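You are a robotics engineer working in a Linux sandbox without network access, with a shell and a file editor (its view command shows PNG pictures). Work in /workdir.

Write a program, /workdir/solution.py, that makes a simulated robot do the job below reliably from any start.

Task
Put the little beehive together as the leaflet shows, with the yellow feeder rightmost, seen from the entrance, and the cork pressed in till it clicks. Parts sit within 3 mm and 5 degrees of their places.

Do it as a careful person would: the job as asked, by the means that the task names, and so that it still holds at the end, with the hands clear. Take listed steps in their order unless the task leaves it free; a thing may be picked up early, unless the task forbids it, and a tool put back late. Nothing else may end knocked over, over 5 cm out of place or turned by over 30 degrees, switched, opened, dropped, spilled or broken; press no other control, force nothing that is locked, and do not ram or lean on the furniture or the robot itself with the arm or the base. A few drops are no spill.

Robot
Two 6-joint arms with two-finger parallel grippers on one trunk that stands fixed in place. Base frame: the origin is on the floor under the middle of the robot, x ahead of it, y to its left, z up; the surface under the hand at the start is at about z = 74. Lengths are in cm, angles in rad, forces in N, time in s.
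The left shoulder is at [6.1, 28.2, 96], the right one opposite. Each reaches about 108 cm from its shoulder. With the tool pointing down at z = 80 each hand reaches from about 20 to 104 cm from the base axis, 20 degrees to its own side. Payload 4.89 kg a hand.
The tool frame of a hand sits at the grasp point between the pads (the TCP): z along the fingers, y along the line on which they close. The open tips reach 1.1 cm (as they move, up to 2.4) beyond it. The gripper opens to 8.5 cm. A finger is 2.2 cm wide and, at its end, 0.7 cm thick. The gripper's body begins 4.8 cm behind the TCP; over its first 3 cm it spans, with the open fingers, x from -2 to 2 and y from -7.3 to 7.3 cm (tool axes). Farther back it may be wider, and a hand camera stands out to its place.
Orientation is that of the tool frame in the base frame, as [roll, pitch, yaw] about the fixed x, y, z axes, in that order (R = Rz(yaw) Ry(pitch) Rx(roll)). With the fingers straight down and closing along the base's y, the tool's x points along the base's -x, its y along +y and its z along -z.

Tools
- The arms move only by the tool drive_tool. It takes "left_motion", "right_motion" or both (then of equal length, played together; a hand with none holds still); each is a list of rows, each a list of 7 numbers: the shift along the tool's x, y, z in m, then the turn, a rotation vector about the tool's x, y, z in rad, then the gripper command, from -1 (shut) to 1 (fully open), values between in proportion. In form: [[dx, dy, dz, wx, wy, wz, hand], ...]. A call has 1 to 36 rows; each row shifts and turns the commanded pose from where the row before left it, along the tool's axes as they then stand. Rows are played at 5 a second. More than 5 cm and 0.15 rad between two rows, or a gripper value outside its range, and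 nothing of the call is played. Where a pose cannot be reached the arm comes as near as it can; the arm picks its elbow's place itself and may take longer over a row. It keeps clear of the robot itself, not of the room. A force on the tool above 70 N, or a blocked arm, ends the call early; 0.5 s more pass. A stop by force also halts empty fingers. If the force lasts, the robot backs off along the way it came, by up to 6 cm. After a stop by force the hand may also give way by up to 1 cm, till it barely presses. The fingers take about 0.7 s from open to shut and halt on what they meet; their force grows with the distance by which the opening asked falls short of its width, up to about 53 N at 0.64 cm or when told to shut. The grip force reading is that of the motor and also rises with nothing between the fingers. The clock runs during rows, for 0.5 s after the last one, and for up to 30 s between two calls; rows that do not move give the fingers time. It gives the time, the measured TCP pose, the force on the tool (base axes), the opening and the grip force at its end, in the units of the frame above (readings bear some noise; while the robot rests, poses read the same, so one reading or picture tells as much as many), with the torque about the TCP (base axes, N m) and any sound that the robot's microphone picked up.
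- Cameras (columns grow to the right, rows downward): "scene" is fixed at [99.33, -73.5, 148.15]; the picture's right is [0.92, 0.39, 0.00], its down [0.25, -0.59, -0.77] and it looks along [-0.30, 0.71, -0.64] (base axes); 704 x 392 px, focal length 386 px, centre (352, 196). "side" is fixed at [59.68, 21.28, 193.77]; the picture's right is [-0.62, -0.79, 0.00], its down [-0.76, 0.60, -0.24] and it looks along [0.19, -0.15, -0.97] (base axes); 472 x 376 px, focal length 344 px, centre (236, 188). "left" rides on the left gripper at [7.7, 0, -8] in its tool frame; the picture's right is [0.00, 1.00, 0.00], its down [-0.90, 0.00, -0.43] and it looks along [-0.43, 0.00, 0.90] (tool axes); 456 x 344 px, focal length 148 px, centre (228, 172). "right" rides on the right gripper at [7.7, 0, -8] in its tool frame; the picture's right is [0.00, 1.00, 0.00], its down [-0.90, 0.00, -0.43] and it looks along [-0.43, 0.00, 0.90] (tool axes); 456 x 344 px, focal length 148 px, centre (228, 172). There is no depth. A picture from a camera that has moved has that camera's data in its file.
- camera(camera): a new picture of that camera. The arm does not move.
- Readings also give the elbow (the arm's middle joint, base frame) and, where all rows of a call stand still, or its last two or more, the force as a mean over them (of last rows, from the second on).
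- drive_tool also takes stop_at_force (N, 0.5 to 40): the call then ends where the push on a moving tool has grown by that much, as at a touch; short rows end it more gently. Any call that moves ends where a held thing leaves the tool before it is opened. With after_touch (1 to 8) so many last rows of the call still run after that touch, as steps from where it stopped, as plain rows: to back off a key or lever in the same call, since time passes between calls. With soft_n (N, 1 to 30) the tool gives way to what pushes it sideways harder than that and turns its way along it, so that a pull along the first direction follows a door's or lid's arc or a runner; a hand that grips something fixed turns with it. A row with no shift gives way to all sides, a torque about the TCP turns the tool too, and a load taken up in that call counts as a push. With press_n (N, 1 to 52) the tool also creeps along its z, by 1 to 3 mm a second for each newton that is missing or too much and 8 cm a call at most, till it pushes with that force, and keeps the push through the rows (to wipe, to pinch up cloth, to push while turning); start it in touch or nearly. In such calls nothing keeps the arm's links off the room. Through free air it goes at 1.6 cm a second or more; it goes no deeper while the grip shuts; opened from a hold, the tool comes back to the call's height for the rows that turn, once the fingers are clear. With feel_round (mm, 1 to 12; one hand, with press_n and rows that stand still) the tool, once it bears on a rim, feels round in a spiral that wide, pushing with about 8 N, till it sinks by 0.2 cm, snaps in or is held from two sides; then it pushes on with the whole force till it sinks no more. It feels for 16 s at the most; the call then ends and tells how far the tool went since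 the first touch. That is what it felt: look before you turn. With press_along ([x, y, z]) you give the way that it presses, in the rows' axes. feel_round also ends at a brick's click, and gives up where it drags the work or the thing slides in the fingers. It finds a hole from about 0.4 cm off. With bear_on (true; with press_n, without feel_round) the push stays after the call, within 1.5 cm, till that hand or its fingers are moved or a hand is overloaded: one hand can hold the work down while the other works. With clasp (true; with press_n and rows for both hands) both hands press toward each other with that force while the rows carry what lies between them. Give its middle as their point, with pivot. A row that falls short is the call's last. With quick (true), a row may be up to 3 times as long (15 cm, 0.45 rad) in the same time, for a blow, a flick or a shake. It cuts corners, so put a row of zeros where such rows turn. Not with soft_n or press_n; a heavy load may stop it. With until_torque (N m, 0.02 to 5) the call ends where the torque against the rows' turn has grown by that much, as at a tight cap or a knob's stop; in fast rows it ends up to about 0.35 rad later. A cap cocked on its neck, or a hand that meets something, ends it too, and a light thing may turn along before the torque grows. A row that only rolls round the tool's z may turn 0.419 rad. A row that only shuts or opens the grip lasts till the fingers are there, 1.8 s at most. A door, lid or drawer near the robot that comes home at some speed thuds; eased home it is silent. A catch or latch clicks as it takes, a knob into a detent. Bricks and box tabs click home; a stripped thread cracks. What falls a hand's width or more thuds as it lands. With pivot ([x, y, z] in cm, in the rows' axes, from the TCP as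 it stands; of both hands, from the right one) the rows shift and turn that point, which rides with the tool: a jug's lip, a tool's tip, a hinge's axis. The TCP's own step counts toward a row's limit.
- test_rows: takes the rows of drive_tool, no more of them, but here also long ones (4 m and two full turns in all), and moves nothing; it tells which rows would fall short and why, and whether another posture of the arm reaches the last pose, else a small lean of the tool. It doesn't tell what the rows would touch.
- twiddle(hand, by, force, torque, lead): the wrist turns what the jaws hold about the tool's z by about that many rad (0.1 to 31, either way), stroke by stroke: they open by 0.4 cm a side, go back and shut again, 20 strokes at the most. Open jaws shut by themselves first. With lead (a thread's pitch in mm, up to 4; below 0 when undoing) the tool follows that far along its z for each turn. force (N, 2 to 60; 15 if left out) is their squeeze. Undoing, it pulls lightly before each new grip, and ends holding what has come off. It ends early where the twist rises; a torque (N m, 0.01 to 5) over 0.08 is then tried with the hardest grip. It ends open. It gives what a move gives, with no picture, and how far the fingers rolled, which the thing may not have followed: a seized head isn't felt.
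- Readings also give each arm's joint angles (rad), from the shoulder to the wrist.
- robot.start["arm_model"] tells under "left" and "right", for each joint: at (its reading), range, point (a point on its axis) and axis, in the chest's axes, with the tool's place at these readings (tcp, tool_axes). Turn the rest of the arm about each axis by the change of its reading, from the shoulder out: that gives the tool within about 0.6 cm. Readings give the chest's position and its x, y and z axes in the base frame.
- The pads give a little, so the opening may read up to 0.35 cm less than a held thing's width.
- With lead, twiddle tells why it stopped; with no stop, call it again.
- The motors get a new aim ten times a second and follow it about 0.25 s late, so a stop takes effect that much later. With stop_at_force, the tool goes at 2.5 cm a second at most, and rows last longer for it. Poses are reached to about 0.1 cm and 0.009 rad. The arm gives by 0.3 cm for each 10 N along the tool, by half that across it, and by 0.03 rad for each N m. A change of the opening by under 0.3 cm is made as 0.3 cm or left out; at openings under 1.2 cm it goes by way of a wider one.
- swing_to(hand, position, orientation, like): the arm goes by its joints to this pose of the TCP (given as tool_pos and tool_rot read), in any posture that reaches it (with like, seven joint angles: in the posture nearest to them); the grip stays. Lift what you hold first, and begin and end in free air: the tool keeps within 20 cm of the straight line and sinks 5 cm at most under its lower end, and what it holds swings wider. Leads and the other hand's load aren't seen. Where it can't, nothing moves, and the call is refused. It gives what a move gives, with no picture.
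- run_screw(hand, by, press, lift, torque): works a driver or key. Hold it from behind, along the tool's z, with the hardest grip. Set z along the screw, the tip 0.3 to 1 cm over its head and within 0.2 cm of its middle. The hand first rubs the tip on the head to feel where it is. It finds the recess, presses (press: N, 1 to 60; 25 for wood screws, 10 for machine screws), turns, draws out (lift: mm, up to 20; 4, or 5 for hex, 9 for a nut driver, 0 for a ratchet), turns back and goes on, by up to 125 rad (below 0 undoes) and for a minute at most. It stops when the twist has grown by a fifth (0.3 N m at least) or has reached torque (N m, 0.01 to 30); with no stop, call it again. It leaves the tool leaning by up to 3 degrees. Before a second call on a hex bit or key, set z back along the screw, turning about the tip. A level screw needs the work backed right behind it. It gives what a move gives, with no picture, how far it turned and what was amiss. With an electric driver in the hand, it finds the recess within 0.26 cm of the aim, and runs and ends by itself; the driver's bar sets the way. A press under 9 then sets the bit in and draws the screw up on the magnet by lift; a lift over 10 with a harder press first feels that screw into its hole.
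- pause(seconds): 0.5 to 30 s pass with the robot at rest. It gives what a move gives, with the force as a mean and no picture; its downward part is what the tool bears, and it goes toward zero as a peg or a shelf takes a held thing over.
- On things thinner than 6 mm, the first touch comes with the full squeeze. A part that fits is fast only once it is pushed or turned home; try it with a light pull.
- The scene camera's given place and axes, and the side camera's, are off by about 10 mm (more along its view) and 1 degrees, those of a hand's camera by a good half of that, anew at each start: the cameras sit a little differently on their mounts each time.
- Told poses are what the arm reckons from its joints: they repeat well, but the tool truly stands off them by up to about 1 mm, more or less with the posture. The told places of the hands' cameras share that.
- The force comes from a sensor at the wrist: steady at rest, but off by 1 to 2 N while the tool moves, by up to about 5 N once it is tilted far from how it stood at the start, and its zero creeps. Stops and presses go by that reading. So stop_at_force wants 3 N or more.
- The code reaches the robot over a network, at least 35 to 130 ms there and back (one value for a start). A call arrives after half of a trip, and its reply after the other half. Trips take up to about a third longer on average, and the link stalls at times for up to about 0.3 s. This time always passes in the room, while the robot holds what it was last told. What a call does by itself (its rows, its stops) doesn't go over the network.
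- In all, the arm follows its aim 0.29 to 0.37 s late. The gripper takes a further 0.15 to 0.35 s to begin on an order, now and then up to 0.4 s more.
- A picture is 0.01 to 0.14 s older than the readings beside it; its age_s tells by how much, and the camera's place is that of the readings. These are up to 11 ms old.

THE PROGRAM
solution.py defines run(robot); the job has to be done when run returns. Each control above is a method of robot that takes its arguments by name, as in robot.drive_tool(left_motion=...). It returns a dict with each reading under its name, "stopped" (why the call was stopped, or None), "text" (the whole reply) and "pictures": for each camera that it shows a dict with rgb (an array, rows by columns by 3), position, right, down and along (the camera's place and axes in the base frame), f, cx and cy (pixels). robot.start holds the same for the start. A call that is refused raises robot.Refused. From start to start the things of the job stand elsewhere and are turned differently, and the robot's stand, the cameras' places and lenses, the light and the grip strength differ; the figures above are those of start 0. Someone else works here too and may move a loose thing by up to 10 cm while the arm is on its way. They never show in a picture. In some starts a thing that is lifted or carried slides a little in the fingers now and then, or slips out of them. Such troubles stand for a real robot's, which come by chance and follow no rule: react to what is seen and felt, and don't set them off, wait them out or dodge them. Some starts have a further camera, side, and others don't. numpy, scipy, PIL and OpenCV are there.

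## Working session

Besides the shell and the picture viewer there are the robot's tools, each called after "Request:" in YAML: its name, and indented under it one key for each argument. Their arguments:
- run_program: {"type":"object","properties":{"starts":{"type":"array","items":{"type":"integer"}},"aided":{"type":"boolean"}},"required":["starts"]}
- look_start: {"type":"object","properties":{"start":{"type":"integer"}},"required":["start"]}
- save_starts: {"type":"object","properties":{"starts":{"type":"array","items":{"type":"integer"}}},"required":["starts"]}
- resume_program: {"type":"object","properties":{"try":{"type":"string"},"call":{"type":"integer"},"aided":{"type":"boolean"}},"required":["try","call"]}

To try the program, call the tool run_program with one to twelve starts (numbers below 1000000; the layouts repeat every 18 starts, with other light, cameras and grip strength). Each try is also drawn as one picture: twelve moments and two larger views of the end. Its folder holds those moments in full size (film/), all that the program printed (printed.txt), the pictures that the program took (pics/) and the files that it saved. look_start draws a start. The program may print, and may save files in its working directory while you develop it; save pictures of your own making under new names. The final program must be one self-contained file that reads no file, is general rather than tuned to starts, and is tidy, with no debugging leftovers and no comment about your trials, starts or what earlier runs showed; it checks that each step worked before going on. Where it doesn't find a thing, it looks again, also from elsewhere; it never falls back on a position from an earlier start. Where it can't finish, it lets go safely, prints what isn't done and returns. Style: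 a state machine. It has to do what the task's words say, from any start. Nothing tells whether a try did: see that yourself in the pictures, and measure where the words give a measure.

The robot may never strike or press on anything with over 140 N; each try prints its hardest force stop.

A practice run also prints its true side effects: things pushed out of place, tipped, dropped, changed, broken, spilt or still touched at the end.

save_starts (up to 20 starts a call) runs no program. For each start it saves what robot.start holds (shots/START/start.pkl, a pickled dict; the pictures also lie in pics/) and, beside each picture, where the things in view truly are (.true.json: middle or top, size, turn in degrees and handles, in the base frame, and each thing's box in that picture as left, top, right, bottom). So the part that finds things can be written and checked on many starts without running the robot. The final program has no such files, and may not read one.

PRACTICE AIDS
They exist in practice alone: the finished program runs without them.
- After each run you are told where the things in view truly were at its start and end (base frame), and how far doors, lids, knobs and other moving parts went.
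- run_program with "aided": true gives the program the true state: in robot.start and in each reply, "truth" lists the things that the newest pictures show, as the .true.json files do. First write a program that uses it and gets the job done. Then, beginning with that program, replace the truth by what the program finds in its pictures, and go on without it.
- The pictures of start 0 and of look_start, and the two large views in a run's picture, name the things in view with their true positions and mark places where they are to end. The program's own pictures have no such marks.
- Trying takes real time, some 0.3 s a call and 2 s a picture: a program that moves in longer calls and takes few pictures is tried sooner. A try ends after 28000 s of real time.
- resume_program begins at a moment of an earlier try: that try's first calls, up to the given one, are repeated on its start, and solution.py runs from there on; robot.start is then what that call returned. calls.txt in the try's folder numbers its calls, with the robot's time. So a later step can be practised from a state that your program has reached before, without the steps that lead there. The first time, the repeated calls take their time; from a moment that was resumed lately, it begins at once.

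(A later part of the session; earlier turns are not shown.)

```bash
cd /workdir && cat src/e_parts.py src/i_hand.py
```

```text
# ---------------------------------------------------------------------------------------- parts
# A part's frame has its origin in the middle of its underside and x along the hive's long side.
# The entrance looks toward -y, so that +x is to the right for one who stands before it.

TABLE_HEIGHT = 74.0
TABLE = (Model(green=[box(30, 150, -100, 100, -3, 0)]), shift(z=TABLE_HEIGHT))
SPIGOT = 0.55           # how deep a tier sits in the collar of the one below
SLOTS = np.array([-1.5, -0.5, 0.5, 1.5])
SLOT_PITCH, RACK_PITCH = 3.5, 4.3
LUG_DEPTH = 0.8         # from a box's rim down to the tops of its frames


def wall(*outline):
    return ring(7.6, 5.8, outline)


def collar(height):
    return wall((0.58, height - SPIGOT), (1.2, height - SPIGOT), (1.2, height), (0.81, height))


def lining(height):
    return wall((0, 0), (0.58, 0), (0.58, height - SPIGOT), (0, height - SPIGOT))


def cladding(height):
    return wall((0.58, 0.5), (1.2, 0.5), (1.2, height - SPIGOT), (0.58, height - SPIGOT)) + collar(height)


def notched_rails(pitch, end, bottom, ledge):
    """Two rails along x, each with five teeth between which four frames hang."""
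    solids = mirrored(box(-end, end, 5.1, 5.8, bottom, ledge), y=True)
    for middle in pitch * np.arange(-2, 3):
        corners = np.array([(sign * (pitch / 2 - notch) + middle, z) for sign in (-1, 1)
                            for notch, z in ((0.92, ledge), (1.48, ledge + 1.02))])
        corners[np.abs(corners[:, 0]) > 2 * pitch, 0] = np.sign(middle) * end
        solids += mirrored(prism(corners, 1, 5.1, 5.8), y=True)
    return solids


def floor_model():
    solids = [box(-7.6, 7.6, -5.8, 5.8, 0, 1.2), box(-3.6, 3.6, -7, -5.8, 0, 1.2), box(-5, 5, -10, -7, 0, 1.2)]
    for front, *rest in (wall((0, 0), (1.2, 0), (1.2, 3.8 - SPIGOT), (0, 3.8 - SPIGOT)), collar(3.8)):
        solids += rest + mirrored(np.maximum(front, [3.6, -np.inf, -np.inf]), x=True)
    for y in (-7.45, -5.7):
        solids += mirrored(box(2.05, 3.6, y, y + 0.35, 1.2, 1.8), x=True)
    return Model(cedar=solids)


def box_model(height, paint):
    return Model(pine=lining(height) + notched_rails(SLOT_PITCH, 7.6, height - 3, height - 2),
                 **{paint: cladding(height)})


def frame_model(height, paint, comb):
    bars = [box(-0.9, 0.9, -5.7, 5.7, height - 1.2, height), box(-0.9, 0.9, -4.7, 4.7, 0, 0.4)]
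    bars += mirrored(box(-0.9, 0.9, 4.3, 4.7, 0.4, height - 1.2), y=True)
    return Model(**{paint: bars, comb: [box(-0.77, 0.77, -4.3, 4.3, 0.4, height - 1.2)]})


def feeder_model():
    trough, rim = (ring(0.65, 4.4, [(0, low), (0.25, low), (0.25, high), (0, high)])
                   for low, high in ((0, 9.7), (9.7, 9.8)))
    return Model(ochre=trough + [box(-0.65, 0.65, -4.4, 4.4, 0, 0.2)], brood=[box(-0.65, 0.65, -4.4, 4.4, 0.2, 0.4)],
                 yellow=rim + mirrored(box(-0.9, 0.9, 4.65, 5.7, 8.6, 9.8), y=True))


def cover_model():
    circle = np.array([(np.cos(angle), np.sin(angle)) for angle in np.arange(17) * np.pi / 8])
    rim = circle / np.abs(circle).max(axis=1, keepdims=True) * [7.6, 5.8]
    plate = [prism(np.vstack([1.1 * circle[k:k + 2], rim[k:k + 2]]), 2, 0.3, 1.0) for k in range(16)]
    return Model(cedar=plate, pine=lining(3.0), mint=cladding(3.0))


def roof_model():
    slope = prism([(0, 3.71), (0.86, 3.71), (9.6, 1.29), (9.55, 0.97), (0, 3.39)], 1, -7.6, 7.6)
    return Model(slate=mirrored(slope, x=True), cedar=[box(-0.88, 0.88, -7.55, 7.55, 3.7, 5.4)],
                 white=[prism([(-8.8, 0.5), (8.8, 0.5), (8.8, 1.15), (0, 3.39), (-8.8, 1.15)], 1, -7, 7)],
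                 pine=[box(-8.18, 8.18, -6.38, 6.38, 0, 0.5)])


def rack_model(ledge, **frames):
    solids = [box(-8.77, 8.77, -6.38, 6.38, 0, 0.8)] + notched_rails(RACK_PITCH, 8.77, 0.8, ledge)
    solids += mirrored(box(-8.77, 8.77, 5.8, 6.38, 0.8, ledge + 0.57), y=True)
    painted = {"cedar": solids}
    for part, (half, low, high) in {"bar": (5.7, ledge, ledge + 1.2), "comb": (4.7, 1.6, ledge)}.items():
        if part in frames:
            painted.setdefault(frames[part], []).extend(box(x - 0.9, x + 0.9, -half, half, low, high)
                                                        for x in RACK_PITCH * SLOTS)
    return Model(**painted)


@dataclasses.dataclass(eq=False)
class Pinch:
    """A place where the fingers can take a part."""
    tips: np.ndarray    # the pose between their tips: they close along its x, and its z points toward the wrist
    width: float
    openings: tuple     # for going down over it, the preferred one first
    drawback: float = 0.0
    leans: tuple = tuple(np.radians(np.arange(-50, 51, 10)))    # about the line on which they close


def turning_pinches(height, pinches):
    """These pinches at a slant, from above and from below: they give a fallen part a quarter turn."""
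    return [Pinch(flip @ pinch.tips, pinch.width, pinch.openings, 2.0, (-np.pi / 4, np.pi / 4))
            for pinch in pinches for flip in (np.eye(4), shift(z=height) @ turn(x=np.pi))]


def wall_pinches(height, depth, long_wall=1.2):
    ends = [Pinch(shift(side * 8.2, y, height - depth), 1.2, (3.0, 2.0), abs(y) / 5)
            for side in (-1, 1) for y in (-3.3, 0, 3.3)]
    return ends + [Pinch(upright(x, side * (7 - long_wall / 2), height - depth, np.pi / 2), long_wall,
                         (long_wall + 1.8, long_wall + 0.8), abs(x) / 5 + 0.7 * (long_wall - 1.2))
                   for side in (-1, 1) for x in (-3.5, 0, 3.5)]


def box_pinches(height):
    return wall_pinches(height, 2.9, long_wall=1.9) + turning_pinches(height, wall_pinches(height, 1.7))


def frame_pinches(height):
    """By the top bar; and for a frame that lies flat, by a lug or, if it is low enough, from top to bottom."""
    bar = [Pinch(shift(0, y, height - depth), 1.8, (3.4, 2.8, 2.2), abs(y) / 5 + 1.5 - depth)
           for depth in (1.5, 1.0) for y in (-3.6, 3.6, -1.8, 1.8, 0)]
    flat = []
    for face, end in itertools.product((-1, 1), repeat=2):
        on_table = shift(-0.8 * face) @ turn(y=face * np.pi / 2)
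        for lean in (0.3, 0.45, 0.6):
            lug = shift(0, end * (4.92 + 1.1 * np.cos(lean)), height - 0.6) @ on_table
            flat.append(Pinch(lug @ shift(z=1.1 * np.sin(lean)) @ turn(x=-end * lean), 1.2, (3.0, 2.2),
                              4 + 2 * lean, (0,)))
        if height < FULL_OPENING - 1.5:
            flat.append(Pinch(shift(0, end * 2.5, height / 2) @ on_table, height, (height + 1.6, height + 0.8),
                              0, (-0.8, 0.8)))
    return bar + turning_pinches(height, bar[:2]) + flat


def lifting_pinch(tips, width):
    """A pinch by which a fallen part is only lifted out of a tight spot."""
    return Pinch(tips, width, (width + 1.6, width + 0.8), 3.0, (-0.35, 0, 0.35))


def block_pinches():
    tops = [Pinch(upright(x, 0, 0.75 - abs(x) / 7, np.pi / 2), 1.2, (3.0, 2.0), abs(x) / 2) for x in (-2.6, 0, 2.6)]
    ends = [Pinch(shift(0, y, 0.15), 7.0, (8.4,)) for y in (-0.35, 0.35)]
    sides = [lifting_pinch(shift(x, 0, 0.975) @ turn(z=face) @ turn(y=np.pi / 2) @ shift(z=-depth), 1.95)
             for x in (-2.6, -1.2, 1.2, 2.6) for face in (-np.pi / 2, np.pi / 2) for depth in (0.45, 0.1)]
    below = [lifting_pinch(shift(z=1.95) @ turn(x=np.pi) @ pinch.tips, 1.2) for pinch in tops[::2]]
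    return tops + turning_pinches(1.95, ends) + sides + below


def cork_pinches():
    headings = [turn(z=angle) for angle in np.arange(16) * np.pi / 8]
    tops = [Pinch(heading @ shift(z=1.1), 3.0, (5.0, 4.0), leans=Pinch.leans[2:-2]) for heading in headings[:8]]
    aside = [Pinch(heading @ shift(0, y, 0.15), 3.0, (5.0, 4.0)) for heading in headings[:8] for y in (-0.5, 0.5)]
    lengthwise = [lifting_pinch(heading @ shift(-0.9, 0, 1.05) @ turn(y=np.pi / 2), 2.1) for heading in headings[::2]]
    below = [lifting_pinch(heading @ shift(z=1.9) @ turn(x=np.pi), 3.0) for heading in headings[:8:2]]
    return tops + turning_pinches(2.1, aside) + lengthwise + below


@dataclasses.dataclass(eq=False)
class Kind:
    name: str
    model: Model
    pinches: list = ()
    symmetry: int = 2       # in how many ways, turned about the vertical, it looks the same
    levels: tuple = (0.0,)  # how far above the table it may stand or hang
    loaded: Model = None    # how a rack looks with its frames

    @property
    def looks(self):
        return [self.model] + [self.loaded] * bool(self.loaded)


FRAME_LEVELS = (0.0, 0.8, 1.6)
FLOOR = Kind("floor", floor_model(), [pinch for pinch in wall_pinches(3.8, 2.2) if pinch.tips[1, 3] > -6], symmetry=1)
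BLOCK = Kind("entrance block", Model(red=[box(-3.5, 3.5, -0.6, 0.6, 0.7, 1.95)]
                                     + mirrored(box(1.2, 3.5, -0.6, 0.6, 0, 0.7), x=True)), block_pinches())
DEEP_BOX = Kind("deep box", box_model(11.6, "blue"), box_pinches(11.6))
DEEP_FRAME = Kind("deep frame", frame_model(9.8, "cedar", "brood"), frame_pinches(9.8), levels=FRAME_LEVELS)
FEEDER = Kind("feeder", feeder_model(), frame_pinches(9.8), levels=FRAME_LEVELS)
EXCLUDER = Kind("queen excluder", Model(pine=lining(3.0) + cladding(3.0), wire=[box(-7.6, 7.6, -5.8, 5.8, 0.2, 0.58)]),
                wall_pinches(3.0, 2.0))
SHALLOW_BOX = Kind("shallow box", box_model(8.4, "white"), box_pinches(8.4))
SHALLOW_FRAME = Kind("shallow frame", frame_model(6.6, "pine", "honey"), frame_pinches(6.6), levels=FRAME_LEVELS)
COVER = Kind("inner cover", cover_model(), wall_pinches(3.0, 1.7))
CORK = Kind("cork", Model(pine=[lathe((1.38, 2.1), (1.5, 1.98), (1.5, 0.95)), lathe((1.06, 0.95), (0.97, 0))]),
            cork_pinches(), symmetry=16)
ROOF = Kind("roof", roof_model(), [Pinch(shift(0, y, 3.9), 1.8, (3.6,), abs(y) / 4) for y in (-3, 0, 3)])
DEEP_RACK = Kind("deep rack", rack_model(10.2), loaded=rack_model(10.2, bar="cedar", comb="brood"))
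SHALLOW_RACK = Kind("shallow rack", rack_model(7.0), loaded=rack_model(7.0, bar="pine", comb="honey"))
RACK_OF = {DEEP_FRAME: DEEP_RACK, FEEDER: DEEP_RACK, SHALLOW_FRAME: SHALLOW_RACK}
TIERS = (FLOOR, DEEP_BOX, EXCLUDER, SHALLOW_BOX, COVER, ROOF)
INVENTORY = {ROOF: 1, DEEP_BOX: 1, SHALLOW_BOX: 1, EXCLUDER: 1, COVER: 1, FLOOR: 1, DEEP_RACK: 1,
             SHALLOW_RACK: 1, DEEP_FRAME: 3, FEEDER: 1, SHALLOW_FRAME: 4, BLOCK: 1, CORK: 1}


@functools.cache
def rests(kind):
    """How a part lies on the plane z = 0: upright, on each of its four sides, and upside down."""
    points, poses = kind.model.points, [np.eye(4)]
    faces = ConvexHull(points - kind.model.middle).equations
    for down in ((1, 0, 0), (-1, 0, 0), (0, 1, 0), (0, -1, 0), UP):
        normal = faces[np.argmin(faces[:, :3] @ down / faces[:, 3]), :3]
        pose = turn(*Rotation.align_vectors(-UP, normal)[0].as_rotvec()) @ shift(*-kind.model.middle)
        poses.append(shift(z=-carried(pose, points)[:, 2].min()) @ pose)
    return poses


def hive_steps():
    """The leaflet's steps after the floor: each part's kind and its place in the floor's frame."""
    steps, level = [(BLOCK, shift(0, -6.4, 1.2))], 3.8 - SPIGOT
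    for tier, frames in ((DEEP_BOX, [DEEP_FRAME] * 3 + [FEEDER]), (EXCLUDER, []),
                         (SHALLOW_BOX, [SHALLOW_FRAME] * 4), (COVER, []), (ROOF, [])):
        top = level + tier.model.high[2]
        steps.append((tier, shift(z=level)))
        steps += [(frame, shift(x, 0, top - LUG_DEPTH - frame.model.high[2]))
                  for frame, x in zip(frames, SLOT_PITCH * SLOTS)]
        if tier is COVER:
            steps.append((CORK, shift(z=level + 0.05)))
        level = top - SPIGOT
    return steps


STEPS = hive_steps()


# ---------------------------------------------------------------------------------------- hands

ROWS_A_CALL = 36
ROW_TURN = 0.13
ROW_DESCENT = 1.6       # slow enough for the robot's own stop to keep an unforeseen blow light
FEELING_STEP = 0.45     # of a row that may end in a touch
SOFT_FORCE = 2.0        # from which a pushing hand gives way sideways


class Trouble(Exception):
    """Something went otherwise than planned."""

    def __init__(self, message, lost=None):
        super().__init__(message)
        self.lost = lost        # a thing that is no longer where it was thought to be


def evenly(path, step):
    """Poses along a path that lie no more than a row apart; they linger at bends, which the arm would cut."""
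    moves = np.diff([pose[:3, 3] for pose in path], axis=0)
    spans = np.array([max(distance / step, angle / ROW_TURN, -move[2] / ROW_DESCENT) + 1e-6
                      for (distance, angle), move in zip(map(apart, path, path[1:]), moves)])
    bends = np.linalg.norm(np.diff(moves / spans[:, None], axis=0), axis=1) / 2
    ends = np.cumsum(np.c_[np.r_[0, bends], spans])
    places = np.interp(np.linspace(0, ends[-1], int(ends[-1]) + 2)[1:], ends, np.arange(1, len(ends) + 1) // 2)
    before = np.minimum(places.astype(int), len(path) - 2)
    return [blend(path[index], path[index + 1], place - index) for place, index in zip(places, before)]


class Hand:
    """Drives one arm with its gripper, and takes its camera's pictures."""

    def __init__(self, robot, name):
        self.robot, self.name, self.reading = robot, name, robot.start
        self.arm = Arm(robot.start, name)
        self.rest = tool_down(*self.arm.base[:2] * [1, 1.1] + [50, 0], TABLE_HEIGHT + 34)
        self.mount_error, self.gain = np.eye(4), 1.0
        self.opening = FULL_OPENING     # as last asked
        self.held = None                # the thing in the fingers
        self.hold = None                # its pose in the tool frame
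        self.trail = []                 # the last route, by which it can back out
        self.clicked = False            # whether a click was heard since it last took something

    def read(self, quantity):
        return np.array(self.reading[f"{self.name}_{quantity}"], float)

    @property
    def pose(self):
        return pose_of(self.read("tool_pos"), Rotation.from_euler("xyz", self.read("tool_rot")).as_matrix().T)

    @property
    def width(self):
        return float(np.clip(self.read("width"), 0, FULL_OPENING))

    @property
    def body(self):
        return body_points(max(self.width, self.opening), self.held and (self.held.kind.model, self.hold))

    @property
    def pads(self):
        """The pose between the pads: they close along its x, and its z points as nearly up as can be."""
        across = self.pose[:3, 1]
        up = unit(UP - across * across[2])
        return pose_of((self.pose @ shift(z=tip_length(self.width) - 0.7))[:3, 3], [across, np.cross(up, across), up])

    def play(self, steps, **options):
        """One call of drive_tool, with a row for each of these changes of pose; True if a touch ended it."""
        command = 2 * self.opening / FULL_OPENING - 1
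        rows = [[*map(float, step[:3, 3] / 100), *map(float, rotation_vector(step)), command] for step in steps]
        try:
            self.reading = self.robot.drive_tool(**{f"{self.name}_motion": rows}, **options)
        except self.robot.Refused as refusal:
            raise Trouble(str(refusal)) from refusal
        stopped = self.reading["stopped"]
        self.clicked |= any(sound in self.reading["text"].partition("heard:")[2] for sound in ("click", "snap"))
        if self.held:
            self.held.pose = self.pose @ self.hold
            if self.width < 0.6 or "left the tool" in (stopped or ""):
                lost, self.held = self.held, None
                raise Trouble(f"the {lost.kind.name} left the fingers", lost)
        if stopped and "as much as was asked" not in stopped:
            raise Trouble(stopped)
        return bool(stopped)

    def follow(self, poses, step=3.5, **options):
        """Moves along the poses and comes to rest; True if a touch ended the move."""
        poses = evenly([self.pose] + poses, step) if poses else []
        while poses:
            count = ROWS_A_CALL - 4
            path, poses = [self.pose] + evenly([self.pose, poses[0]], step) + poses[1:count], poses[count:]
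            steps = [inverse(a) @ b for a, b in zip(path, path[1:])]
            if self.play(steps + [np.eye(4)] * (not poses), **options):
                return True
            distance, angle = apart(self.pose, path[-1])
            if distance > 1 or angle > 0.08:
                raise Trouble(f"the {self.name} arm fell short of its pose")
        return False

    def feel(self, pose, force=5.0, step=FEELING_STEP):
        """Goes straight toward the pose until it touches something; True if it did."""
        return self.follow([pose], step, stop_at_force=force)

    def rise(self, skyline):
        """Goes straight up until the hand and what it holds are over all that stands round them."""
        lacking = skyline.lacking(self.arm, self.body, self.pose[None], room=1)[0]
        if lacking > 0.2 and self.feel(raised(self.pose, lacking), force=14):
            raise Trouble(f"the {self.name} hand is caught")

    def way(self, start, goal, skyline):
        return (route(self.arm, skyline, self.body, start, goal)
                or route(self.arm, skyline, self.body, start, goal, room=1))

    def travel(self, goal, skyline):
        """Goes over all that stands in the way, to the goal or as near above it as is free."""
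        back = []
        while not (way := self.way(([self.pose] + back)[-1], goal, skyline)):
            if self.held or len(back) == len(self.trail):
                raise Trouble(f"there is no way for the {self.name} arm")
            back.append(self.trail[-1 - len(back)])
        self.follow(back, step=2)
        if way[0][2, 3] > self.pose[2, 3] + 0.3:
            self.follow(way[:1], step=2)
        self.trail = way
        self.follow(way[1:])

    def back_out(self):
        """Goes back along the last route, from wherever on it the hand is, to its start."""
        reached = np.argmin([apart(self.pose, pose)[0] for pose in self.trail])
        self.follow(self.trail[:reached][::-1], step=2)

    def pushing(self, force):
        """The options of a move that pushes straight down with this force."""
        return {"press_n": force, "press_along": [*map(float, -UP @ self.pose[:3, :3])]}

    def push_down(self, force, **options):
        """Pushes straight down with this force, and eases off again."""
        with contextlib.suppress(Trouble):
            self.play([np.eye(4)] * 15, **self.pushing(force), **options)
        self.play([np.eye(4)] * 10, **self.pushing(6.0), soft_n=SOFT_FORCE)

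    def set_opening(self, opening):
        if opening != self.opening:
            self.opening = opening
            self.play([np.eye(4)] * 2)

    def take(self, thing, hold):
        self.held, self.hold, self.clicked = thing, hold, False

    def let_go(self, opening):
        self.held = None
        self.set_opening(opening)

    def picture(self):
        return self.robot.camera(camera=self.name)["pictures"][self.name]

    def view_of(self, picture, opening):
        clear = clear_of_gripper(picture, CAMERA_MOUNT @ self.mount_error, opening)
        return View(picture, camera_pose(picture) @ self.mount_error, clear, self.gain)

    def look(self):
        return self.view_of(self.picture(), self.width)

    def vantage(self, near, points, skyline, solids):
        """A pose beside this one, and turned as it is, from which the camera sees most of the points.

        What the hand holds is kept over the table.
        """
        offsets = [(reach * np.cos(angle), reach * np.sin(angle), 0) for reach in (6, 12, 18)
                   for angle in np.arange(12) * np.pi / 6]
        poses = np.array([shift(*offset) @ near for offset in offsets])
        poses[:, 2, 3] += skyline.lacking(self.arm, self.body, poses)
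        points = points[np.random.default_rng(0).permutation(len(points))[:150]]
        blank = self.view_of(self.robot.start["pictures"][self.name], self.width)
        scores = []
        for pose, strain in zip(poses, self.arm.strain(poses)):
            blank.pose = pose @ CAMERA_MOUNT
            sight = points[blank.sees(blank.project(points))] - blank.eye
            distances = np.linalg.norm(sight, axis=1)
            held = [(self.held.kind.model, pose @ self.hold)] if self.held else []
            seen = cast(held + solids, blank.eye, unit(sight))[0] > distances - 0.1
            risk = strain / 4 + 3 * any(place[0, 3] < skyline.front + 5 for _, place in held)
            scores.append((1 / np.maximum(distances[seen], 14)).sum() / (1 + risk) + 1e-3 * np.isfinite(strain))
        return poses[np.argmax(scores)]

    def viewpoint(self, point, heading, skyline):
        """A pose from which the camera looks down at the point from nearby, and about along this heading."""
        ways = np.array(list(itertools.product(range(-1, 40, 4), (1, 0.6, 0.3), (0.1, 0.35, 0.6))))
        poses = np.array([upright(*point, share * heading) @ tool_down(-back, 0, 13, 0, lean)
                          for back, share, lean in ways])
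        poses[:, 2, 3] += skyline.lacking(self.arm, self.body, poses)
        costs = self.arm.strain(poses) + np.linalg.norm(poses[:, :3, 3] - point, axis=1) / 4 + ways @ [0, -3, 1]
        return poses[np.argmin(costs)]
```

```bash
cd /workdir && cat src/f_search.py; cat dev/debug.py; cat tr.sh build.sh; cat dev/ed.py
```

```text
# --------------------------------------------------------------------------------------- search

CELL = 0.4
SURE_SCORE, FAIR_SCORE, HINT_SCORE, FAINT_SCORE = 0.95, 0.8, 0.65, 0.55       # of a sighting
LEAST_EXTENT = 150      # pixels of edges
SNUG = (0.08, 0.08, 0.04, 0.004, 0.004, 0.01)      # the leeway of a part that sits in its place
WORK_AREA = (52.0, 118.0, -72.0, 78.0)
RIM, AROUND = len(PAINTS), len(PAINTS) + 1      # stand for paints at points on and just round an outline
OUTLOOKS = unit(np.random.default_rng(0).normal(size=(400, 3)))     # directions all round a part


def light_gain(views):
    """How bright the table's green looks in one camera's views, in red, green and blue."""
    colours = []
    for view in views:
        pixels = view.project(np.mgrid[62:100, -58:58, TABLE_HEIGHT:TABLE_HEIGHT + 1].reshape(3, -1).T)
        colours.extend(view.colours(pixels[None, view.sees(pixels)])[0])
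    red, green, blue = np.transpose(colours)
    return np.median(np.array(colours)[(green > 0.98 * red) & (green > blue)], axis=0) / COLOURS[PAINT["green"]]


def likeness(colours, own):
    """From 0 to 1: how well colours in a picture fit a paint's own."""
    unclipped = np.maximum(own * (colours / own).max(axis=-1, keepdims=True), colours)
    seen, own = np.log(np.where(colours > 245, unclipped, np.maximum(colours, 0)) + 15), np.log(own + 15)
    level = (seen - own).mean(axis=-1)
    tint = own - own.mean(axis=-1, keepdims=True)
    off = seen - own - level[..., None]
    depth, paler = np.linalg.norm(tint, axis=-1), (off * unit(tint)).sum(axis=-1)
    misfit = ((level / 0.42) ** 2 + (paler / (0.1 + 0.2 * depth)) ** 2
              + ((off ** 2).sum(axis=-1) - paler ** 2) / (0.09 + 0.06 * depth) ** 2)
    return 1 / (1 + misfit / 4) ** 2


@functools.lru_cache(maxsize=48)
def painted(view, paint):
    """For each pixel: its likeness to the paint times its weight, and the weight; steep rays count most."""
    pixels = np.indices(view.clear.shape[::-1]).T.reshape(-1, 2)
    weight = view.clear * np.maximum(-view.rays(pixels)[:, 2], 0).reshape(view.clear.shape) ** 3
    return np.float32(np.dstack([weight * likeness(view.image, np.float32(view.paints[paint])), weight]))


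def paint_map(views, paint, height, area):
    """For each cell of a level plane: how much the views show the paint there, and how much they show another."""
    x0, x1, y0, y1 = area
    total = 0
    for view in views:
        lens = np.c_[np.diag([view.focal, view.focal, 1])[:, :2], np.r_[view.centre, 1]]
        plane = np.c_[[0, CELL, 0], [CELL, 0, 0], np.array([x0, y0, height]) - view.eye]
        total = total + cv2.warpPerspective(painted(view, paint), lens @ view.pose[:3, :3].T @ plane,
                                            (round((y1 - y0) / CELL), round((x1 - x0) / CELL)),
                                            flags=cv2.INTER_LINEAR | cv2.WARP_INVERSE_MAP)
    return total[..., 0] / (total[..., 1] + 0.01), (total[..., 1] - total[..., 0]) / (total[..., 1] + 0.01)


def top_pattern(model, rest):
    """The resting model from above, in layers: paint, height, points on the layer and points just round it."""
    span = np.arange(-model.radius - 1.5, model.radius + 1.5, 0.2)
    middle = carried(rest, model.middle)
    grid = np.dstack(np.meshgrid(span + middle[0], span + middle[1], indexing="ij"))
    eye = middle + [0.03, 0.03, 400]
    rays = unit(np.c_[grid.reshape(-1, 2), np.full(len(span) ** 2, middle[2])] - eye)
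    depth, paint, _, _ = cast([(model, rest)], eye, rays)
    paint, height = paint.reshape(grid.shape[:2]), (eye[2] + rays[:, 2] * depth).reshape(grid.shape[:2])
    step = np.floor(np.minimum(height.max() - height, 99) / 0.7)
    layers = []
    for each, level in sorted(set(zip(paint[height > -1], step[height > -1]))):
        inside = (paint == each) & (step == level)
        gap = cv2.distanceTransform(np.uint8(~inside), cv2.DIST_L2, 3) * 0.2
        outside = (gap > 0.3) & (gap < 0.9) & ((paint != each) | (step > level + 4))
        if outside.sum() > 8 and inside.sum() > 12:
            layers.append((each, np.median(height[inside]), grid[inside], grid[outside]))
    return layers


def likely_poses(views, kind, look, rest, area, count):
    """Scores and poses on the table, best first, at which the look's pattern from above shows in the views."""
    layers, chance = top_pattern(look, rest), np.random.default_rng(0)
    margin = int(np.linalg.norm(np.vstack([layer[3] for layer in layers]), axis=1).max() / CELL) + 2
    wide = np.array(area) + np.array([-1, 1, -1, 1]) * margin * CELL
    probes = []
    for paint, height, inside, outside in layers:
        maps = paint_map(views, paint, TABLE_HEIGHT + height, wide)
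        share = round(80 * len(outside) / sum(len(layer[3]) for layer in layers) + 0.2)
        for seen, points in zip(maps, (inside, outside)):
            probes += [(seen, point) for point in chance.choice(points, share)]
    rows, columns = np.array(probes[0][0].shape) - 2 * margin
    period = 2 * np.pi / (kind.symmetry if tilt_of(rest) < 0.1 else 1)
    yaws = np.linspace(0, period, int(period * look.radius / 0.7) + 1, endpoint=False)
    scores = np.zeros((len(yaws), rows, columns), np.float32)
    for score, yaw in zip(scores, yaws):
        corners = np.rint(np.array([point for _, point in probes]) @ turn(z=yaw)[:2, :2].T / CELL).astype(int) + margin
        for (seen, _), (row, column) in zip(probes, corners):
            score += seen[row:row + rows, column:column + columns]
    found = []
    for _ in range(count):
        best, row, column = np.unravel_index(scores.argmax(), scores.shape)
        pose = upright(area[0] + row * CELL, area[2] + column * CELL, TABLE_HEIGHT, yaws[best]) @ rest
        found.append((scores[best, row, column] / len(probes), look, pose))
        alike = np.abs(wrapped(yaws - yaws[best], period)) < 0.6
        scores[alike, max(row - 6, 0):row + 7, max(column - 6, 0):column + 7] = -np.inf
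    return found


@functools.cache
def silhouettes(model):
    """For each outlook: points on the model, just round it and on its rim; their paints; and its area."""
    chance, table = np.random.default_rng(0), []
    for outlook in OUTLOOKS:
        across = unit(np.cross(outlook, [0.31, 0.53, 0.79]))
        plane = chance.uniform(-1, 1, (1500, 2)) @ [across, np.cross(outlook, across)] * (model.radius + 1)
        rays = unit(plane - 40 * outlook)
        depth, paint, _ = model.cast(model.middle + 40 * outlook, rays)
        hits = np.flatnonzero(np.isfinite(depth))
        gaps, nearest = KDTree(plane[hits]).query(plane)
        outside = np.resize(np.flatnonzero((gaps > 0.5) & (gaps < 1.2)), 24)
        on_model = np.r_[np.resize(hits, 48), hits[nearest[outside]]]
        table.append((np.vstack([40 * outlook + rays[on_model] * depth[on_model, None], plane[outside]]),
                      np.r_[paint[on_model[:48]], np.repeat([RIM, AROUND], 24)], len(hits)))
    return [np.array(column) for column in zip(*table)]


def steepness(image):
    """How fast the colours change at each pixel, as a share of their level."""
    return np.hypot(*np.gradient(np.log(image + 15), axis=(0, 1))).max(axis=2)


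class Surprise:
    """Where a view shows a model's paints, or edges, although the known solids have none such there."""

    def __init__(self, view, model, solids):
        self.view, self.model, image = view, model, view.image[::2, ::2]
        pixels = 2 * np.indices(image.shape[1::-1]).T.reshape(-1, 2)
        depth, paint, normal, _ = cast(solids, view.eye, view.rays(pixels))
        expected = view.lit(paint, normal).reshape(image.shape)
        explained = np.maximum(likeness(image, expected), 0.25)
        self.depth, self.gain = depth.reshape(explained.shape), np.zeros((AROUND + 1, *explained.shape))
        for paint in set(model.paints):
            self.gain[paint] = np.maximum(*(likeness(image, view.lit(paint, up * UP)) for up in (0.1, 1))) - explained
        self.gain = np.maximum(self.gain, 0.3 * self.gain)
        self.gain[AROUND] = -2 * self.gain.max(axis=0)
        new_edges = np.minimum(steepness(image) / 0.08, 1) * (cv2.blur(steepness(expected), (3, 3)) < 0.01)
        self.gain[RIM] = 2.5 / model.radius * new_edges
        self.gain[AROUND] -= 1.5 / model.radius * new_edges

    def filled(self, turns, middles):
        """How well the model would fill it out, turned in these ways and with its middle at these places."""
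        points, paints, areas = silhouettes(self.model)
        outlook = (((self.view.eye - middles)[:, None] @ turns)[:, 0] @ OUTLOOKS.T).argmax(axis=1)
        points, paints = points[outlook] @ turns.transpose(0, 2, 1) + middles[:, None], paints[outlook]
        pixels = self.view.project(points)
        seen = self.view.sees(pixels)
        u, v = np.moveaxis(np.rint(pixels / 2).astype(int) * seen[..., None], -1, 0)
        seen &= (np.linalg.norm(points - self.view.eye, axis=-1) < self.depth[v, u] + 0.3) | (paints == AROUND)
        return areas[outlook] * (self.gain[paints, v, u] * seen).mean(axis=1)


def fallen_poses(views, kind, solids, skyline, area, count=20):
    """Scores and poses over the area, in any attitude, at which the part best fills out what is new in the views."""
    model = kind.model
    surprises, chance = [Surprise(view, model, solids) for view in views], np.random.default_rng(0)
    low, high = (*area[::2], TABLE_HEIGHT - 8), (*area[1::2], skyline.tops.max() + 8)
    corners = model.points[ConvexHull(model.points).vertices] - model.middle
    quarter_turns = Rotation.create_group("O").as_matrix()

    def scored(turns, middles):
        """Brings the middles to heights at which the model may rest, and scores the poses."""
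        below = (turns[:, 2] @ corners.T).min(axis=1)
        middles[:, :2] = np.clip(middles[:, :2], low[:2], high[:2])
        middles[:, 2] = np.clip(middles[:, 2], TABLE_HEIGHT - below, skyline.grown[1][skyline.cells(middles)] - below)
        return sum(surprise.filled(turns, middles) for surprise in surprises)

    turns = (Rotation.from_rotvec(chance.uniform(-1, 1, (15000, 3)) * [0.2, 0.2, np.pi]).as_matrix()
             @ chance.choice(rests(kind) + 3 * rests(kind)[:1], 15000)[:, :3, :3])
    middles = chance.uniform(low, high, (len(turns), 3))
    scores, found = scored(turns, middles), []
    for _ in range(count):
        first = scores.argmax()
        attitude, middle = turns[first], middles[first]
        scores[np.linalg.norm(middles - middle, axis=1) < model.radius + 1] *= 0.75
        scores[first] = -np.inf
        for _ in range(20):
            sizes = np.exp(chance.uniform(-3.5, 0, (200, 1))) * (np.arange(200) > 0)[:, None]
            tries = Rotation.from_rotvec(0.6 * sizes * chance.normal(size=(200, 3))).as_matrix() @ attitude
            tries[-48:] = tries[-48:] @ np.tile(quarter_turns, (2, 1, 1))
            places = middle + 0.4 * model.radius * sizes * chance.normal(size=(200, 3))
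            best = scored(tries, places).argmax()
            attitude, middle = tries[best], places[best]
        tries, places = attitude @ quarter_turns, np.tile(middle, (24, 1))
        found += zip(scored(tries, places), tries, places)
    return [(score, pose_of(middle, attitude.T) @ shift(*-model.middle))
            for score, attitude, middle in found if score > 0]


def paint_match(views, model, pose, others, absent=False):
    """How well the colours fit where the model should show among the others: its own, or if it is absent, theirs."""
    inner = carried(pose, np.random.default_rng(0).uniform(model.low, model.high, (250, 3)))
    fits = [np.zeros(1)]
    for view in views:
        pixels = view.project(inner)
        pixels = pixels[view.sees(pixels)]
        _, paint, normal, met = cast([(model, pose)] + others + view.carrying, view.eye, view.rays(pixels))
        own = met == 0
        if absent:
            _, paint, normal, _ = cast(others, view.eye, view.rays(pixels))
        if own.any():
            fits.append(likeness(view.colours(pixels[None, own])[0], view.lit(paint[own], normal[own])))
    return np.concatenate(fits).mean()


def best_views(views, model, pose, count=3):
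    """The views that show most of the model."""
    points = carried(pose, model.points[::7])
    return sorted(views, key=lambda view: -view.sees(view.project(points)).mean() ** 2
                  * (view.eye[2] - pose[2, 3]) / np.linalg.norm(view.eye - pose[:3, 3]) ** 2)[:count]


def clearance(a, b, far=1.5):
    """The gap between two (model, pose) pairs, at most far; below zero where they overlap."""
    gap = far
    if np.linalg.norm(carried(a[1], a[0].middle) - carried(b[1], b[0].middle)) < a[0].radius + b[0].radius + far:
        for (model, pose), (other, other_pose) in ((a, b), (b, a)):
            points = carried(inverse(other_pose) @ pose, model.points)
            points = points[((points > other.low - far) & (points < other.high + far)).all(axis=1)]
            if len(points):
                gap = min(gap, other.distance(points).min())
    return gap


# ---------------------------------------------------------------------------------------- scene

@dataclasses.dataclass(eq=False)
class Thing:
    kind: Kind
    pose: np.ndarray
    place: np.ndarray = None    # in the floor's frame, once it is part of the hive

    @property
    def solid(self):
        return self.kind.model, self.pose

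    @property
    def points(self):
        return carried(self.pose, self.kind.model.points)

    @property
    def middle(self):
        return carried(self.pose, self.kind.model.middle)

    @property
    def tipped(self):
        return tilt_of(self.pose) > 0.35

    def far_from(self, points):
        return np.linalg.norm(points - self.middle, axis=1).min() > 10


def overlaps(kind, pose, solids):
    snug = RACK_OF[kind].model if kind in RACK_OF else None
    return any(clearance((kind.model, pose), solid) < (-0.7 if solid[0] is snug else -0.4) for solid in solids)


def crowds(kind, pose, solids):
    """Whether the part's middle would be where something else stands; only frames may be in a rack."""
    middle = carried(pose, kind.model.middle)
    for model, place in solids:
        outside = np.abs(carried(inverse(place), middle) - model.middle) - (model.high - model.middle)
        holder = model is TABLE[0] or kind in RACK_OF and model is RACK_OF[kind].model
        if not holder and outside[:2].max() < 0.5:
            return True
    return False


def same_place(kind, a, b, near, angle=0.4):
    turned = wrapped(yaw_of(inverse(a) @ b), 2 * np.pi / kind.symmetry)
    return np.linalg.norm(a[:3, 3] - b[:3, 3]) < near and max(abs(turned), tilt_of(inverse(a) @ b)) < angle


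def needed_score(kind):
    """How good a sighting has to be; large things are hard to mistake."""
    return (SURE_SCORE + FAIR_SCORE) / 2 if kind in TIERS else SURE_SCORE if kind.pinches else FAIR_SCORE


def distinct(kind, scored, near, count):
    """So many of the scored poses, best first, without those that lie near a better one."""
< truncated lines 288-355 >
... in likely_poses(views, kind, look, shift(z=level), area, 25)]
        guesses = [(kind.model, pose) for pose in self.rack_slots(kind) if not crowds(kind, pose, others)]
        wanted = len(guesses) + 2 * count + 3 * len(kind.looks) + 2 * len(kind.levels)
        for _, look, pose in sorted(likely, key=lambda each: -each[0]):
            if len(guesses) == wanted:
                break
            if not (any(look is seen and same_place(kind, pose, at, 2) for seen, at in guesses)
                    or crowds(kind, pose, others)):
                guesses.append((look, pose))
        leeway = (0.8, 0.8, 0.8, 0.08, 0.04, 0.1) if len(kind.levels) > 1 else (0.8, 0.8, 0.02, 0.005, 0.005, 0.1)
        found = []
        for look, guess in guesses:
            near = best_views(views, look, guess)
            result = fit(near, [(look, np.eye(4))], guess, others, leeway)
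            if result.match > 0.35 and not (overlaps(kind, result.pose, others) or crowds(kind, result.pose, others)):
                in_slot = any(same_place(kind, result.pose, slot, 0.6) for slot in self.rack_slots(kind))
                found.append((result.match + 0.7 * paint_match(near, look, result.pose, others) + 0.1 * in_slot,
                              result.pose))
        return sorted(found, key=lambda each: -each[0])

    def open_places(self, kind):
        """The places in the hive and in the racks into which a dropped part of this kind may have fallen."""
        if not self.hive:
            return self.rack_slots(kind)
        level = max(thing.place[2, 3] for thing in self.hive if thing.kind in TIERS)
        places = [self.floor.pose @ place for each, place in STEPS[len(self.hive) - 1:]
                  if RACK_OF.get(each, each) is RACK_OF.get(kind, kind) and place[2, 3] < level + 12]
        return places + self.rack_slots(kind)

    def fallen_sightings(self, views, kind, point):
        """Scores and poses round the point at which the views show a part of this kind in any attitude."""
        model, others, chance = kind.model, self.solids(), np.random.default_rng(0)
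        front, back = self.depth
        x, y = np.clip(point[0], front, back), point[1]
        area = (max(x - 20, front - 3), min(x + 20, back + 4 - model.radius), y - 20, y + 20)
        frames = [thing.solid for thing in self.all(*RACK_OF)]
        places = [pose for pose in self.open_places(kind) if kind not in RACK_OF or not crowds(kind, pose, frames)]

        def sighting(guess, snug=False):
            near, group = best_views(views, model, guess), [(model, np.eye(4))]
            found = fit(near, group, guess, others, (0.6, 0.6, 0.5, 0.15, 0.15, 0.15), (12, 8, 4, 2))
            if snug and (other := fit(near, group, guess, others, SNUG, (3, 2))).match > found.match - 0.08:
                found = dataclasses.replace(other, match=max(other.match, found.match) + 0.02)
            if found.match < 0.25 or found.extent < LEAST_EXTENT / 2:
                return 0, found.pose
            present, absent = (paint_match(near, model, found.pose, others, each) for each in (False, True))
            in_place = any(same_place(kind, found.pose, place, 0.8, 0.1) for place in places)
            return (min(found.match, 3 * found.match - 0.7) + 0.7 * present - 0.5 * max(absent - 0.5 * present, 0)
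                    + 0.1 * in_place - 0.15 * overlaps(kind, found.pose, others)), found.pose

        guesses = distinct(kind, fallen_poses(views, kind, others, Skyline(self.things), area), 0.6, 40)
        sightings = [sighting(place, snug=True) for place in places] + [sighting(guess) for _, guess in guesses]
        for _ in range(2):
            for _, pose in distinct(kind, sightings, 2, 3):
                jolts = chance.normal(size=(10, 6)) * np.repeat([0.1 * model.radius, 0.2], 3)
                sightings += [sighting(pose @ shift(*model.middle) @ nudge(jolt) @ shift(*-model.middle))
                              for jolt in jolts]
        return sightings

    def has_room(self, thing):
        """Whether a thing of its kind is still missing, and no other one of the kind is where it would be."""
        twins = [twin.solid for twin in self.all(thing.kind)]
        return not (len(twins) == INVENTORY[thing.kind] or overlaps(thing.kind, thing.pose, twins)
                    or crowds(thing.kind, thing.pose, twins) and not thing.tipped)

    def discover(self, views, kind, stations=None):
        """Adds things of this kind as far as the views clearly show them; returns doubtful ones with their scores.

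        With stations, the places that were looked at closely, fallen parts are sought too, and
        whatever lies far from all of them is doubtful.
        """
        known, doubtful = None, []
        while known != len(self.all(kind)) < INVENTORY[kind]:
            known, doubtful = len(self.all(kind)), []
            found = self.sightings(views, kind, WORK_AREA, INVENTORY[kind] - known, self.solids())
            found += self.fallen_sightings(views[-6:], kind, stations[-1]) if stations and kind.pinches else []
            for score, pose in sorted(found, key=lambda each: -each[0]):
                thing = Thing(kind, pose)
                if score > FAINT_SCORE and self.has_room(thing):
                    if score < needed_score(kind) or doubtful or stations and thing.far_from(stations):
                        doubtful.append((score, thing))
                    else:
                        self.things.append(thing)
        return doubtful


# ================= DEBUG
import pickle as _pk, time as _tm
np.set_printoptions(precision=2, suppress=True, linewidth=200)
_STATE = [None, None]; _SEARCH = [dict(n=0, things=[], last=None, views=[])]; _DROPPED = []; _RNG = []; _LOG = []; _TRUTH = [None]; _N = [0]; _T0 = _tm.time(); _F = []
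_NAMES = {'hive floor':FLOOR,'entrance block':BLOCK,'deep hive box':DEEP_BOX,'deep frame':DEEP_FRAME,'frame feeder':FEEDER,'queen excluder':EXCLUDER,'shallow hive box':SHALLOW_BOX,'shallow frame':SHALLOW_FRAME,'inner cover':COVER,'cork bung':CORK,'hive roof':ROOF}
def _say(*a):
    if not _F: _F.append(open('trace.txt', 'w'))
    print(*a, file=_F[0], flush=True)
def _six(T): return np.r_[T[:3, 3], np.degrees(rotation_vector(T))]
def _err(kind, pose):
    c = carried(pose, kind.model.middle)
    T = [t for t in _TRUTH[0] or [] if _NAMES.get(t['name']) is kind]
    if not T: return ''
    t = min(T, key=lambda t: np.linalg.norm(t['centre'] - c))
    return f"err {c - t['centre']} yaw {np.degrees(wrapped(yaw_of(pose) - np.radians(t['yaw']), np.pi)):.1f} tilt {np.degrees(tilt_of(pose)):.1f}/{t['tilt']}"
_DROP = {}; _LOW = []; _Z = [0]
_GO = [None, 0]
def _drop(robot, kw):
    name, b = _STATE
    if not _DROP or name not in ('grasp', 'carry', 'seat') or not b.hand.held or b.attempts > 1: return None
    if not _RNG: _RNG.append(np.random.default_rng(int(robot.start['pictures']['scene']['rgb'].sum())))
    if _GO[0] is not b.plan:
        far = np.linalg.norm((b.goal - b.plan.thing.pose)[:2, 3]) + 2 * max(b.goal[2, 3] - 74, 0) + 12
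        _GO[:] = b.plan, _RNG[0].uniform(3, min(far, 65)) if _RNG[0].random() < _DROP.get(b.hand.held.kind, 0) and b.hand.held not in _DROPPED else 1e9
    key = b.hand.name + '_motion'; rows = kw[key]; L = np.cumsum(100 * np.linalg.norm(np.array(rows)[:, :3], axis=1))
    if L[-1] < _GO[1]: _GO[1] -= L[-1]; return None
    _DROPPED.append(b.hand.held); k = min(int(np.argmax(L >= _GO[1])) + 1, 33); _GO[1] = 1e9
    r = robot.drive_tool(**{**kw, key: rows[:k] + [[0] * 6 + [2 * (b.plan.pinch.width + 1.0) / 8.5 - 1]] * 3})
    print(f'#{_N[0]} DROP', b.hand.held.kind.name, 'in', name, 'at', r[b.hand.name + '_tool_pos'])
    _N[0] += 1
    return robot.drive_tool(**{key: [[0] * 6 + [-1]] * 4})
class _Spy:
    def __init__(s, robot): s.r = robot; s.start = robot.start; s.Refused = robot.Refused
    def __getattr__(s, name):
        def call(**kw):
            r = (name == 'drive_tool' and _drop(s.r, kw)) or getattr(s.r, name)(**kw); _N[0] += 1
            if name == 'camera': _TRUTH[0] = r.get('truth'); return r
            for h in HANDS:
                if h + '_motion' in kw:
                    extra = [l for l in r['text'].split('\n') if not l.startswith(('left_', 'right_', 'chest', 'time_s', 'left joints', 'right joints', 'truth'))]
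                    extra = [l.replace('the force on the tool changed by as much as was asked; the commanded pose now lies on the row\'s line, as far along as the tool got', 'TOUCH') for l in extra]
                    _say(f"    #{_N[0]} t{r['time_s']:.0f} {h[0]} rows {len(kw[h + '_motion'])}", {k: v for k, v in kw.items() if 'motion' not in k} or '', r[h + '_tool_pos'], 'w', r[h + '_width'], 'g', r[h + '_grasp_force'], 'F', r[h + '_wrist_force'], 'T', r[h + '_torque'], *extra)
            return r
        return call
_fit = fit
def fit(views, group, guess, others, leeway, reaches=(8, 3)):
    f = _fit(views, group, guess, others, leeway, reaches)
    if reaches != (8, 3):
        _say(f"      fit #{_N[0]} n{len(views)} match {f.match:.2f} {reaches[0]} moved {_six(inverse(guess) @ f.pose)}")
        names = {id(k.model): k.name for k in INVENTORY}; names[id(TABLE[0])] = 'table'
        pack = lambda L: [(names[id(m)], p) for m, p in L]
        _LOG.append(dict(n=_N[0], views=[(v.n, v.pose, v.opening, v.hand, v.mount, pack(v.carrying)) for v in views], group=pack(group), guess=guess, others=pack(others), leeway=leeway, reaches=reaches, pose=f.pose, match=f.match, truth=_TRUTH[0]))
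    return f
_slipped = slipped
def slipped(view, thing, pads, others, canted):
    p = _slipped(view, thing, pads, others, canted); names = {id(k.model): k.name for k in INVENTORY}; names[id(TABLE[0])] = 'table'
    pack = lambda L: [(names[id(m)], p) for m, p in L]
    _say(f"      fit #{_N[0]} in hand moved {_six(inverse(thing.pose) @ p)}")
    for g, r in ((thing.pose, (3, 2)), (raised(thing.pose, -0.5), (12, 5, 2))):
        _LOG.append(dict(n=_N[0], views=[(v.n, v.pose, v.opening, v.hand, v.mount, []) for v in [view]], group=pack([(thing.kind.model, np.eye(4))]), guess=g, others=pack(others), leeway=None, reaches=r, pose=p, match=0, truth=_TRUTH[0]))
    return p
_misfit = misfit; _M = [None]
def misfit(thing, goal):
    r = _misfit(thing, goal); _M[0] = f"aside {r[0]:.2f} proud {r[1]:.2f}"; _say('      misfit', _M[0]); return r
_view_of = Hand.view_of
def _vo(self, picture, opening):
    v = _view_of(self, picture, opening); v.n, v.opening, v.hand, v.mount = _N[0], opening, self.name, self.mount_error; return v
Hand.view_of = _vo
def _wrap(name, after=None):
    f = getattr(Builder, name)
    def g(self, *a, **k):
        if after is None: _say(f"{name.upper()} #{_N[0]} real {_tm.time() - _T0:.0f}")
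        if after is None: _STATE[:] = name, self
        before = list(self.scene.things)
        if name == 'grasp': _Z[0] = self.plan.thing.pose[2, 3]
        if name in ('search', 'inspect'): _SEARCH.append(dict(n=_N[0], things=[(t.kind.name, t.pose) for t in before], last=self.scene.lost and self.scene.lost.pose, views=[]))
        try: r = f(self, *a, **k)
        except Exception as e:
            if after is None: _say('  TROUBLE', repr(e), '' if isinstance(e, Trouble) else __import__('traceback').format_exc()); print(f'#{_N[0]}', name, 'TROUBLE', repr(e)[:150])
            raise
        if after: after(self, r, *a)
        elif name == 'choose' and r is State.APPROACH:
            p = self.plan; _say(f"== {p.thing.kind.name} at {_six(p.thing.pose)} {HANDS[p.side]} lean {np.degrees(tilt_of(p.grasp @ turn(y=np.pi))):.0f} cant {np.degrees(apart(p.grasp, p.taking)[1]):.0f} pinch {p.pinch.tips[:3, 3]} w{p.pinch.width} open {p.opening}/{p.release} cost {p.cost:.1f} -> {'DRAG' if p.dragging else 'hive' if p.place is not None else 'table'} {_six(p.goal)} attempt {self.attempts}")
            if p.dragging or p.thing.tipped: print(f'#{_N[0]}', 'drag' if p.dragging else 'turn', p.thing.kind.name, 'to', p.goal[:3, 3].round(), 'up', p.goal[2, :3].round(1), f'cost {p.cost:.0f}')
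        elif name == 'check':
            _say('  CHECKED', self.plan.thing.kind.name, f"m {_LOG[-2]['match']:.2f} {_LOG[-1]['match']:.2f}", _M[0], 'OK', _err(self.plan.thing.kind, self.plan.thing.pose))
        elif name == 'search':
            new = [t for t in self.scene.things if t not in before]
            for t in new: _say('  FOUND', t.kind.name, _six(t.pose), _err(t.kind, t.pose)); print(f'#{_N[0]} found', t.kind.name, t.middle.round(1), 'up', t.pose[2, :3], _err(t.kind, t.pose))
        elif name == 'survey':
            for t in self.scene.things: _say('  ', t.kind.name, _six(t.pose))
        _pk.dump(_LOG, open('fits.pkl', 'wb')) if name in ('finish', 'recover') else None
        return r
    setattr(Builder, name, g)
for _s in State:
    if _s is not State.DONE: _wrap(_s.name.lower())
_wrap('look_round', lambda s, r, p: (_SEARCH[-1]['views'].extend((v.n, v.pose, v.opening, v.hand, v.mount, []) for v in r), _SEARCH[-1].setdefault('truth', []).append(_TRUTH[0]), _say('      station', p), _pk.dump(_SEARCH, open('search.pkl', 'wb'))))
_wrap('locate', lambda s, r, t, v: _say('      locate', t.kind.name, r, _err(t.kind, t.pose)))
_wrap('look_holding', lambda s, r: _say('      hold', _six(s.hand.hold @ s.plan.grasp), _err(s.hand.held.kind, s.hand.held.pose)))
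_wrap('locate_hive', lambda s, r, *a: _say('      hive', _six(s.scene.floor.pose), [_err(t.kind, t.pose) for t in sorted(s.scene.hive, key=lambda t: t.points[:, 2].max())][-1]))
_wrap('lower', lambda s, r, *a: _say('      lower', *a, f'-> {(s.hand.held.pose - s.goal)[2, 3]:.2f}'))
def run(robot):
    try: Builder(_Spy(robot)).run()
    finally: _pk.dump(_LOG, open('fits.pkl', 'wb'))
    print('calls', _N[0], 'real', round(_tm.time() - _T0))
#!/bin/bash
# tr.sh run from to [all]: part of a trace by call number
awk -v a=$2 -v b=$3 '{ if (match($0, /#[0-9]+/)) n=substr($0,RSTART+1,RLENGTH-1)+0; if (n>=a && n<=b) print }' runs/$1/trace.txt | { [ "$4" = fit ] && cat || grep -v 'fit #'; } | { [ -n "$4" ] && cat || grep -v '^    #'; } | sed -e 's/  */ /g' -e "s/{'stop_at_force': \([0-9.]*\)}/sf\1/" -e 's/stopped in row [0-9]* ([a-z]* hand)://' -e 's/Pinch(\(.*\), heading=\(....\)[0-9]*, width.*drawback=[0-9.]*)/\1 h\2/' | cut -c1-170
#!/bin/sh
# ./build.sh [final|drop]
cd /workdir; cat src/[a-z]_*.py > solution.py
[ "$1" = final ] || cat dev/debug.py >> solution.py
[ "$1" = drop ] && cat dev/drop.py >> solution.py
python3 -c "import solution" && rm -rf __pycache__ && wc -l solution.py
import os
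def path(f): return '/workdir/'+f if os.path.exists('/workdir/'+f) else f'/workdir/src/{f}.py'
def sub(f,a,b):
    f=path(f); s=open(f).read(); assert s.count(a)==1,(f,s.count(a),a); open(f,'w').write(s.replace(a,b))
def between(f,a,b,new):
    """replace from the start of a up to (not including) b"""
    f=path(f); s=open(f).read(); assert s.count(a)==1,(f,s.count(a),a); i=s.index(a); j=s.index(b,i+1); open(f,'w').write(s[:i]+new+s[j:])
```

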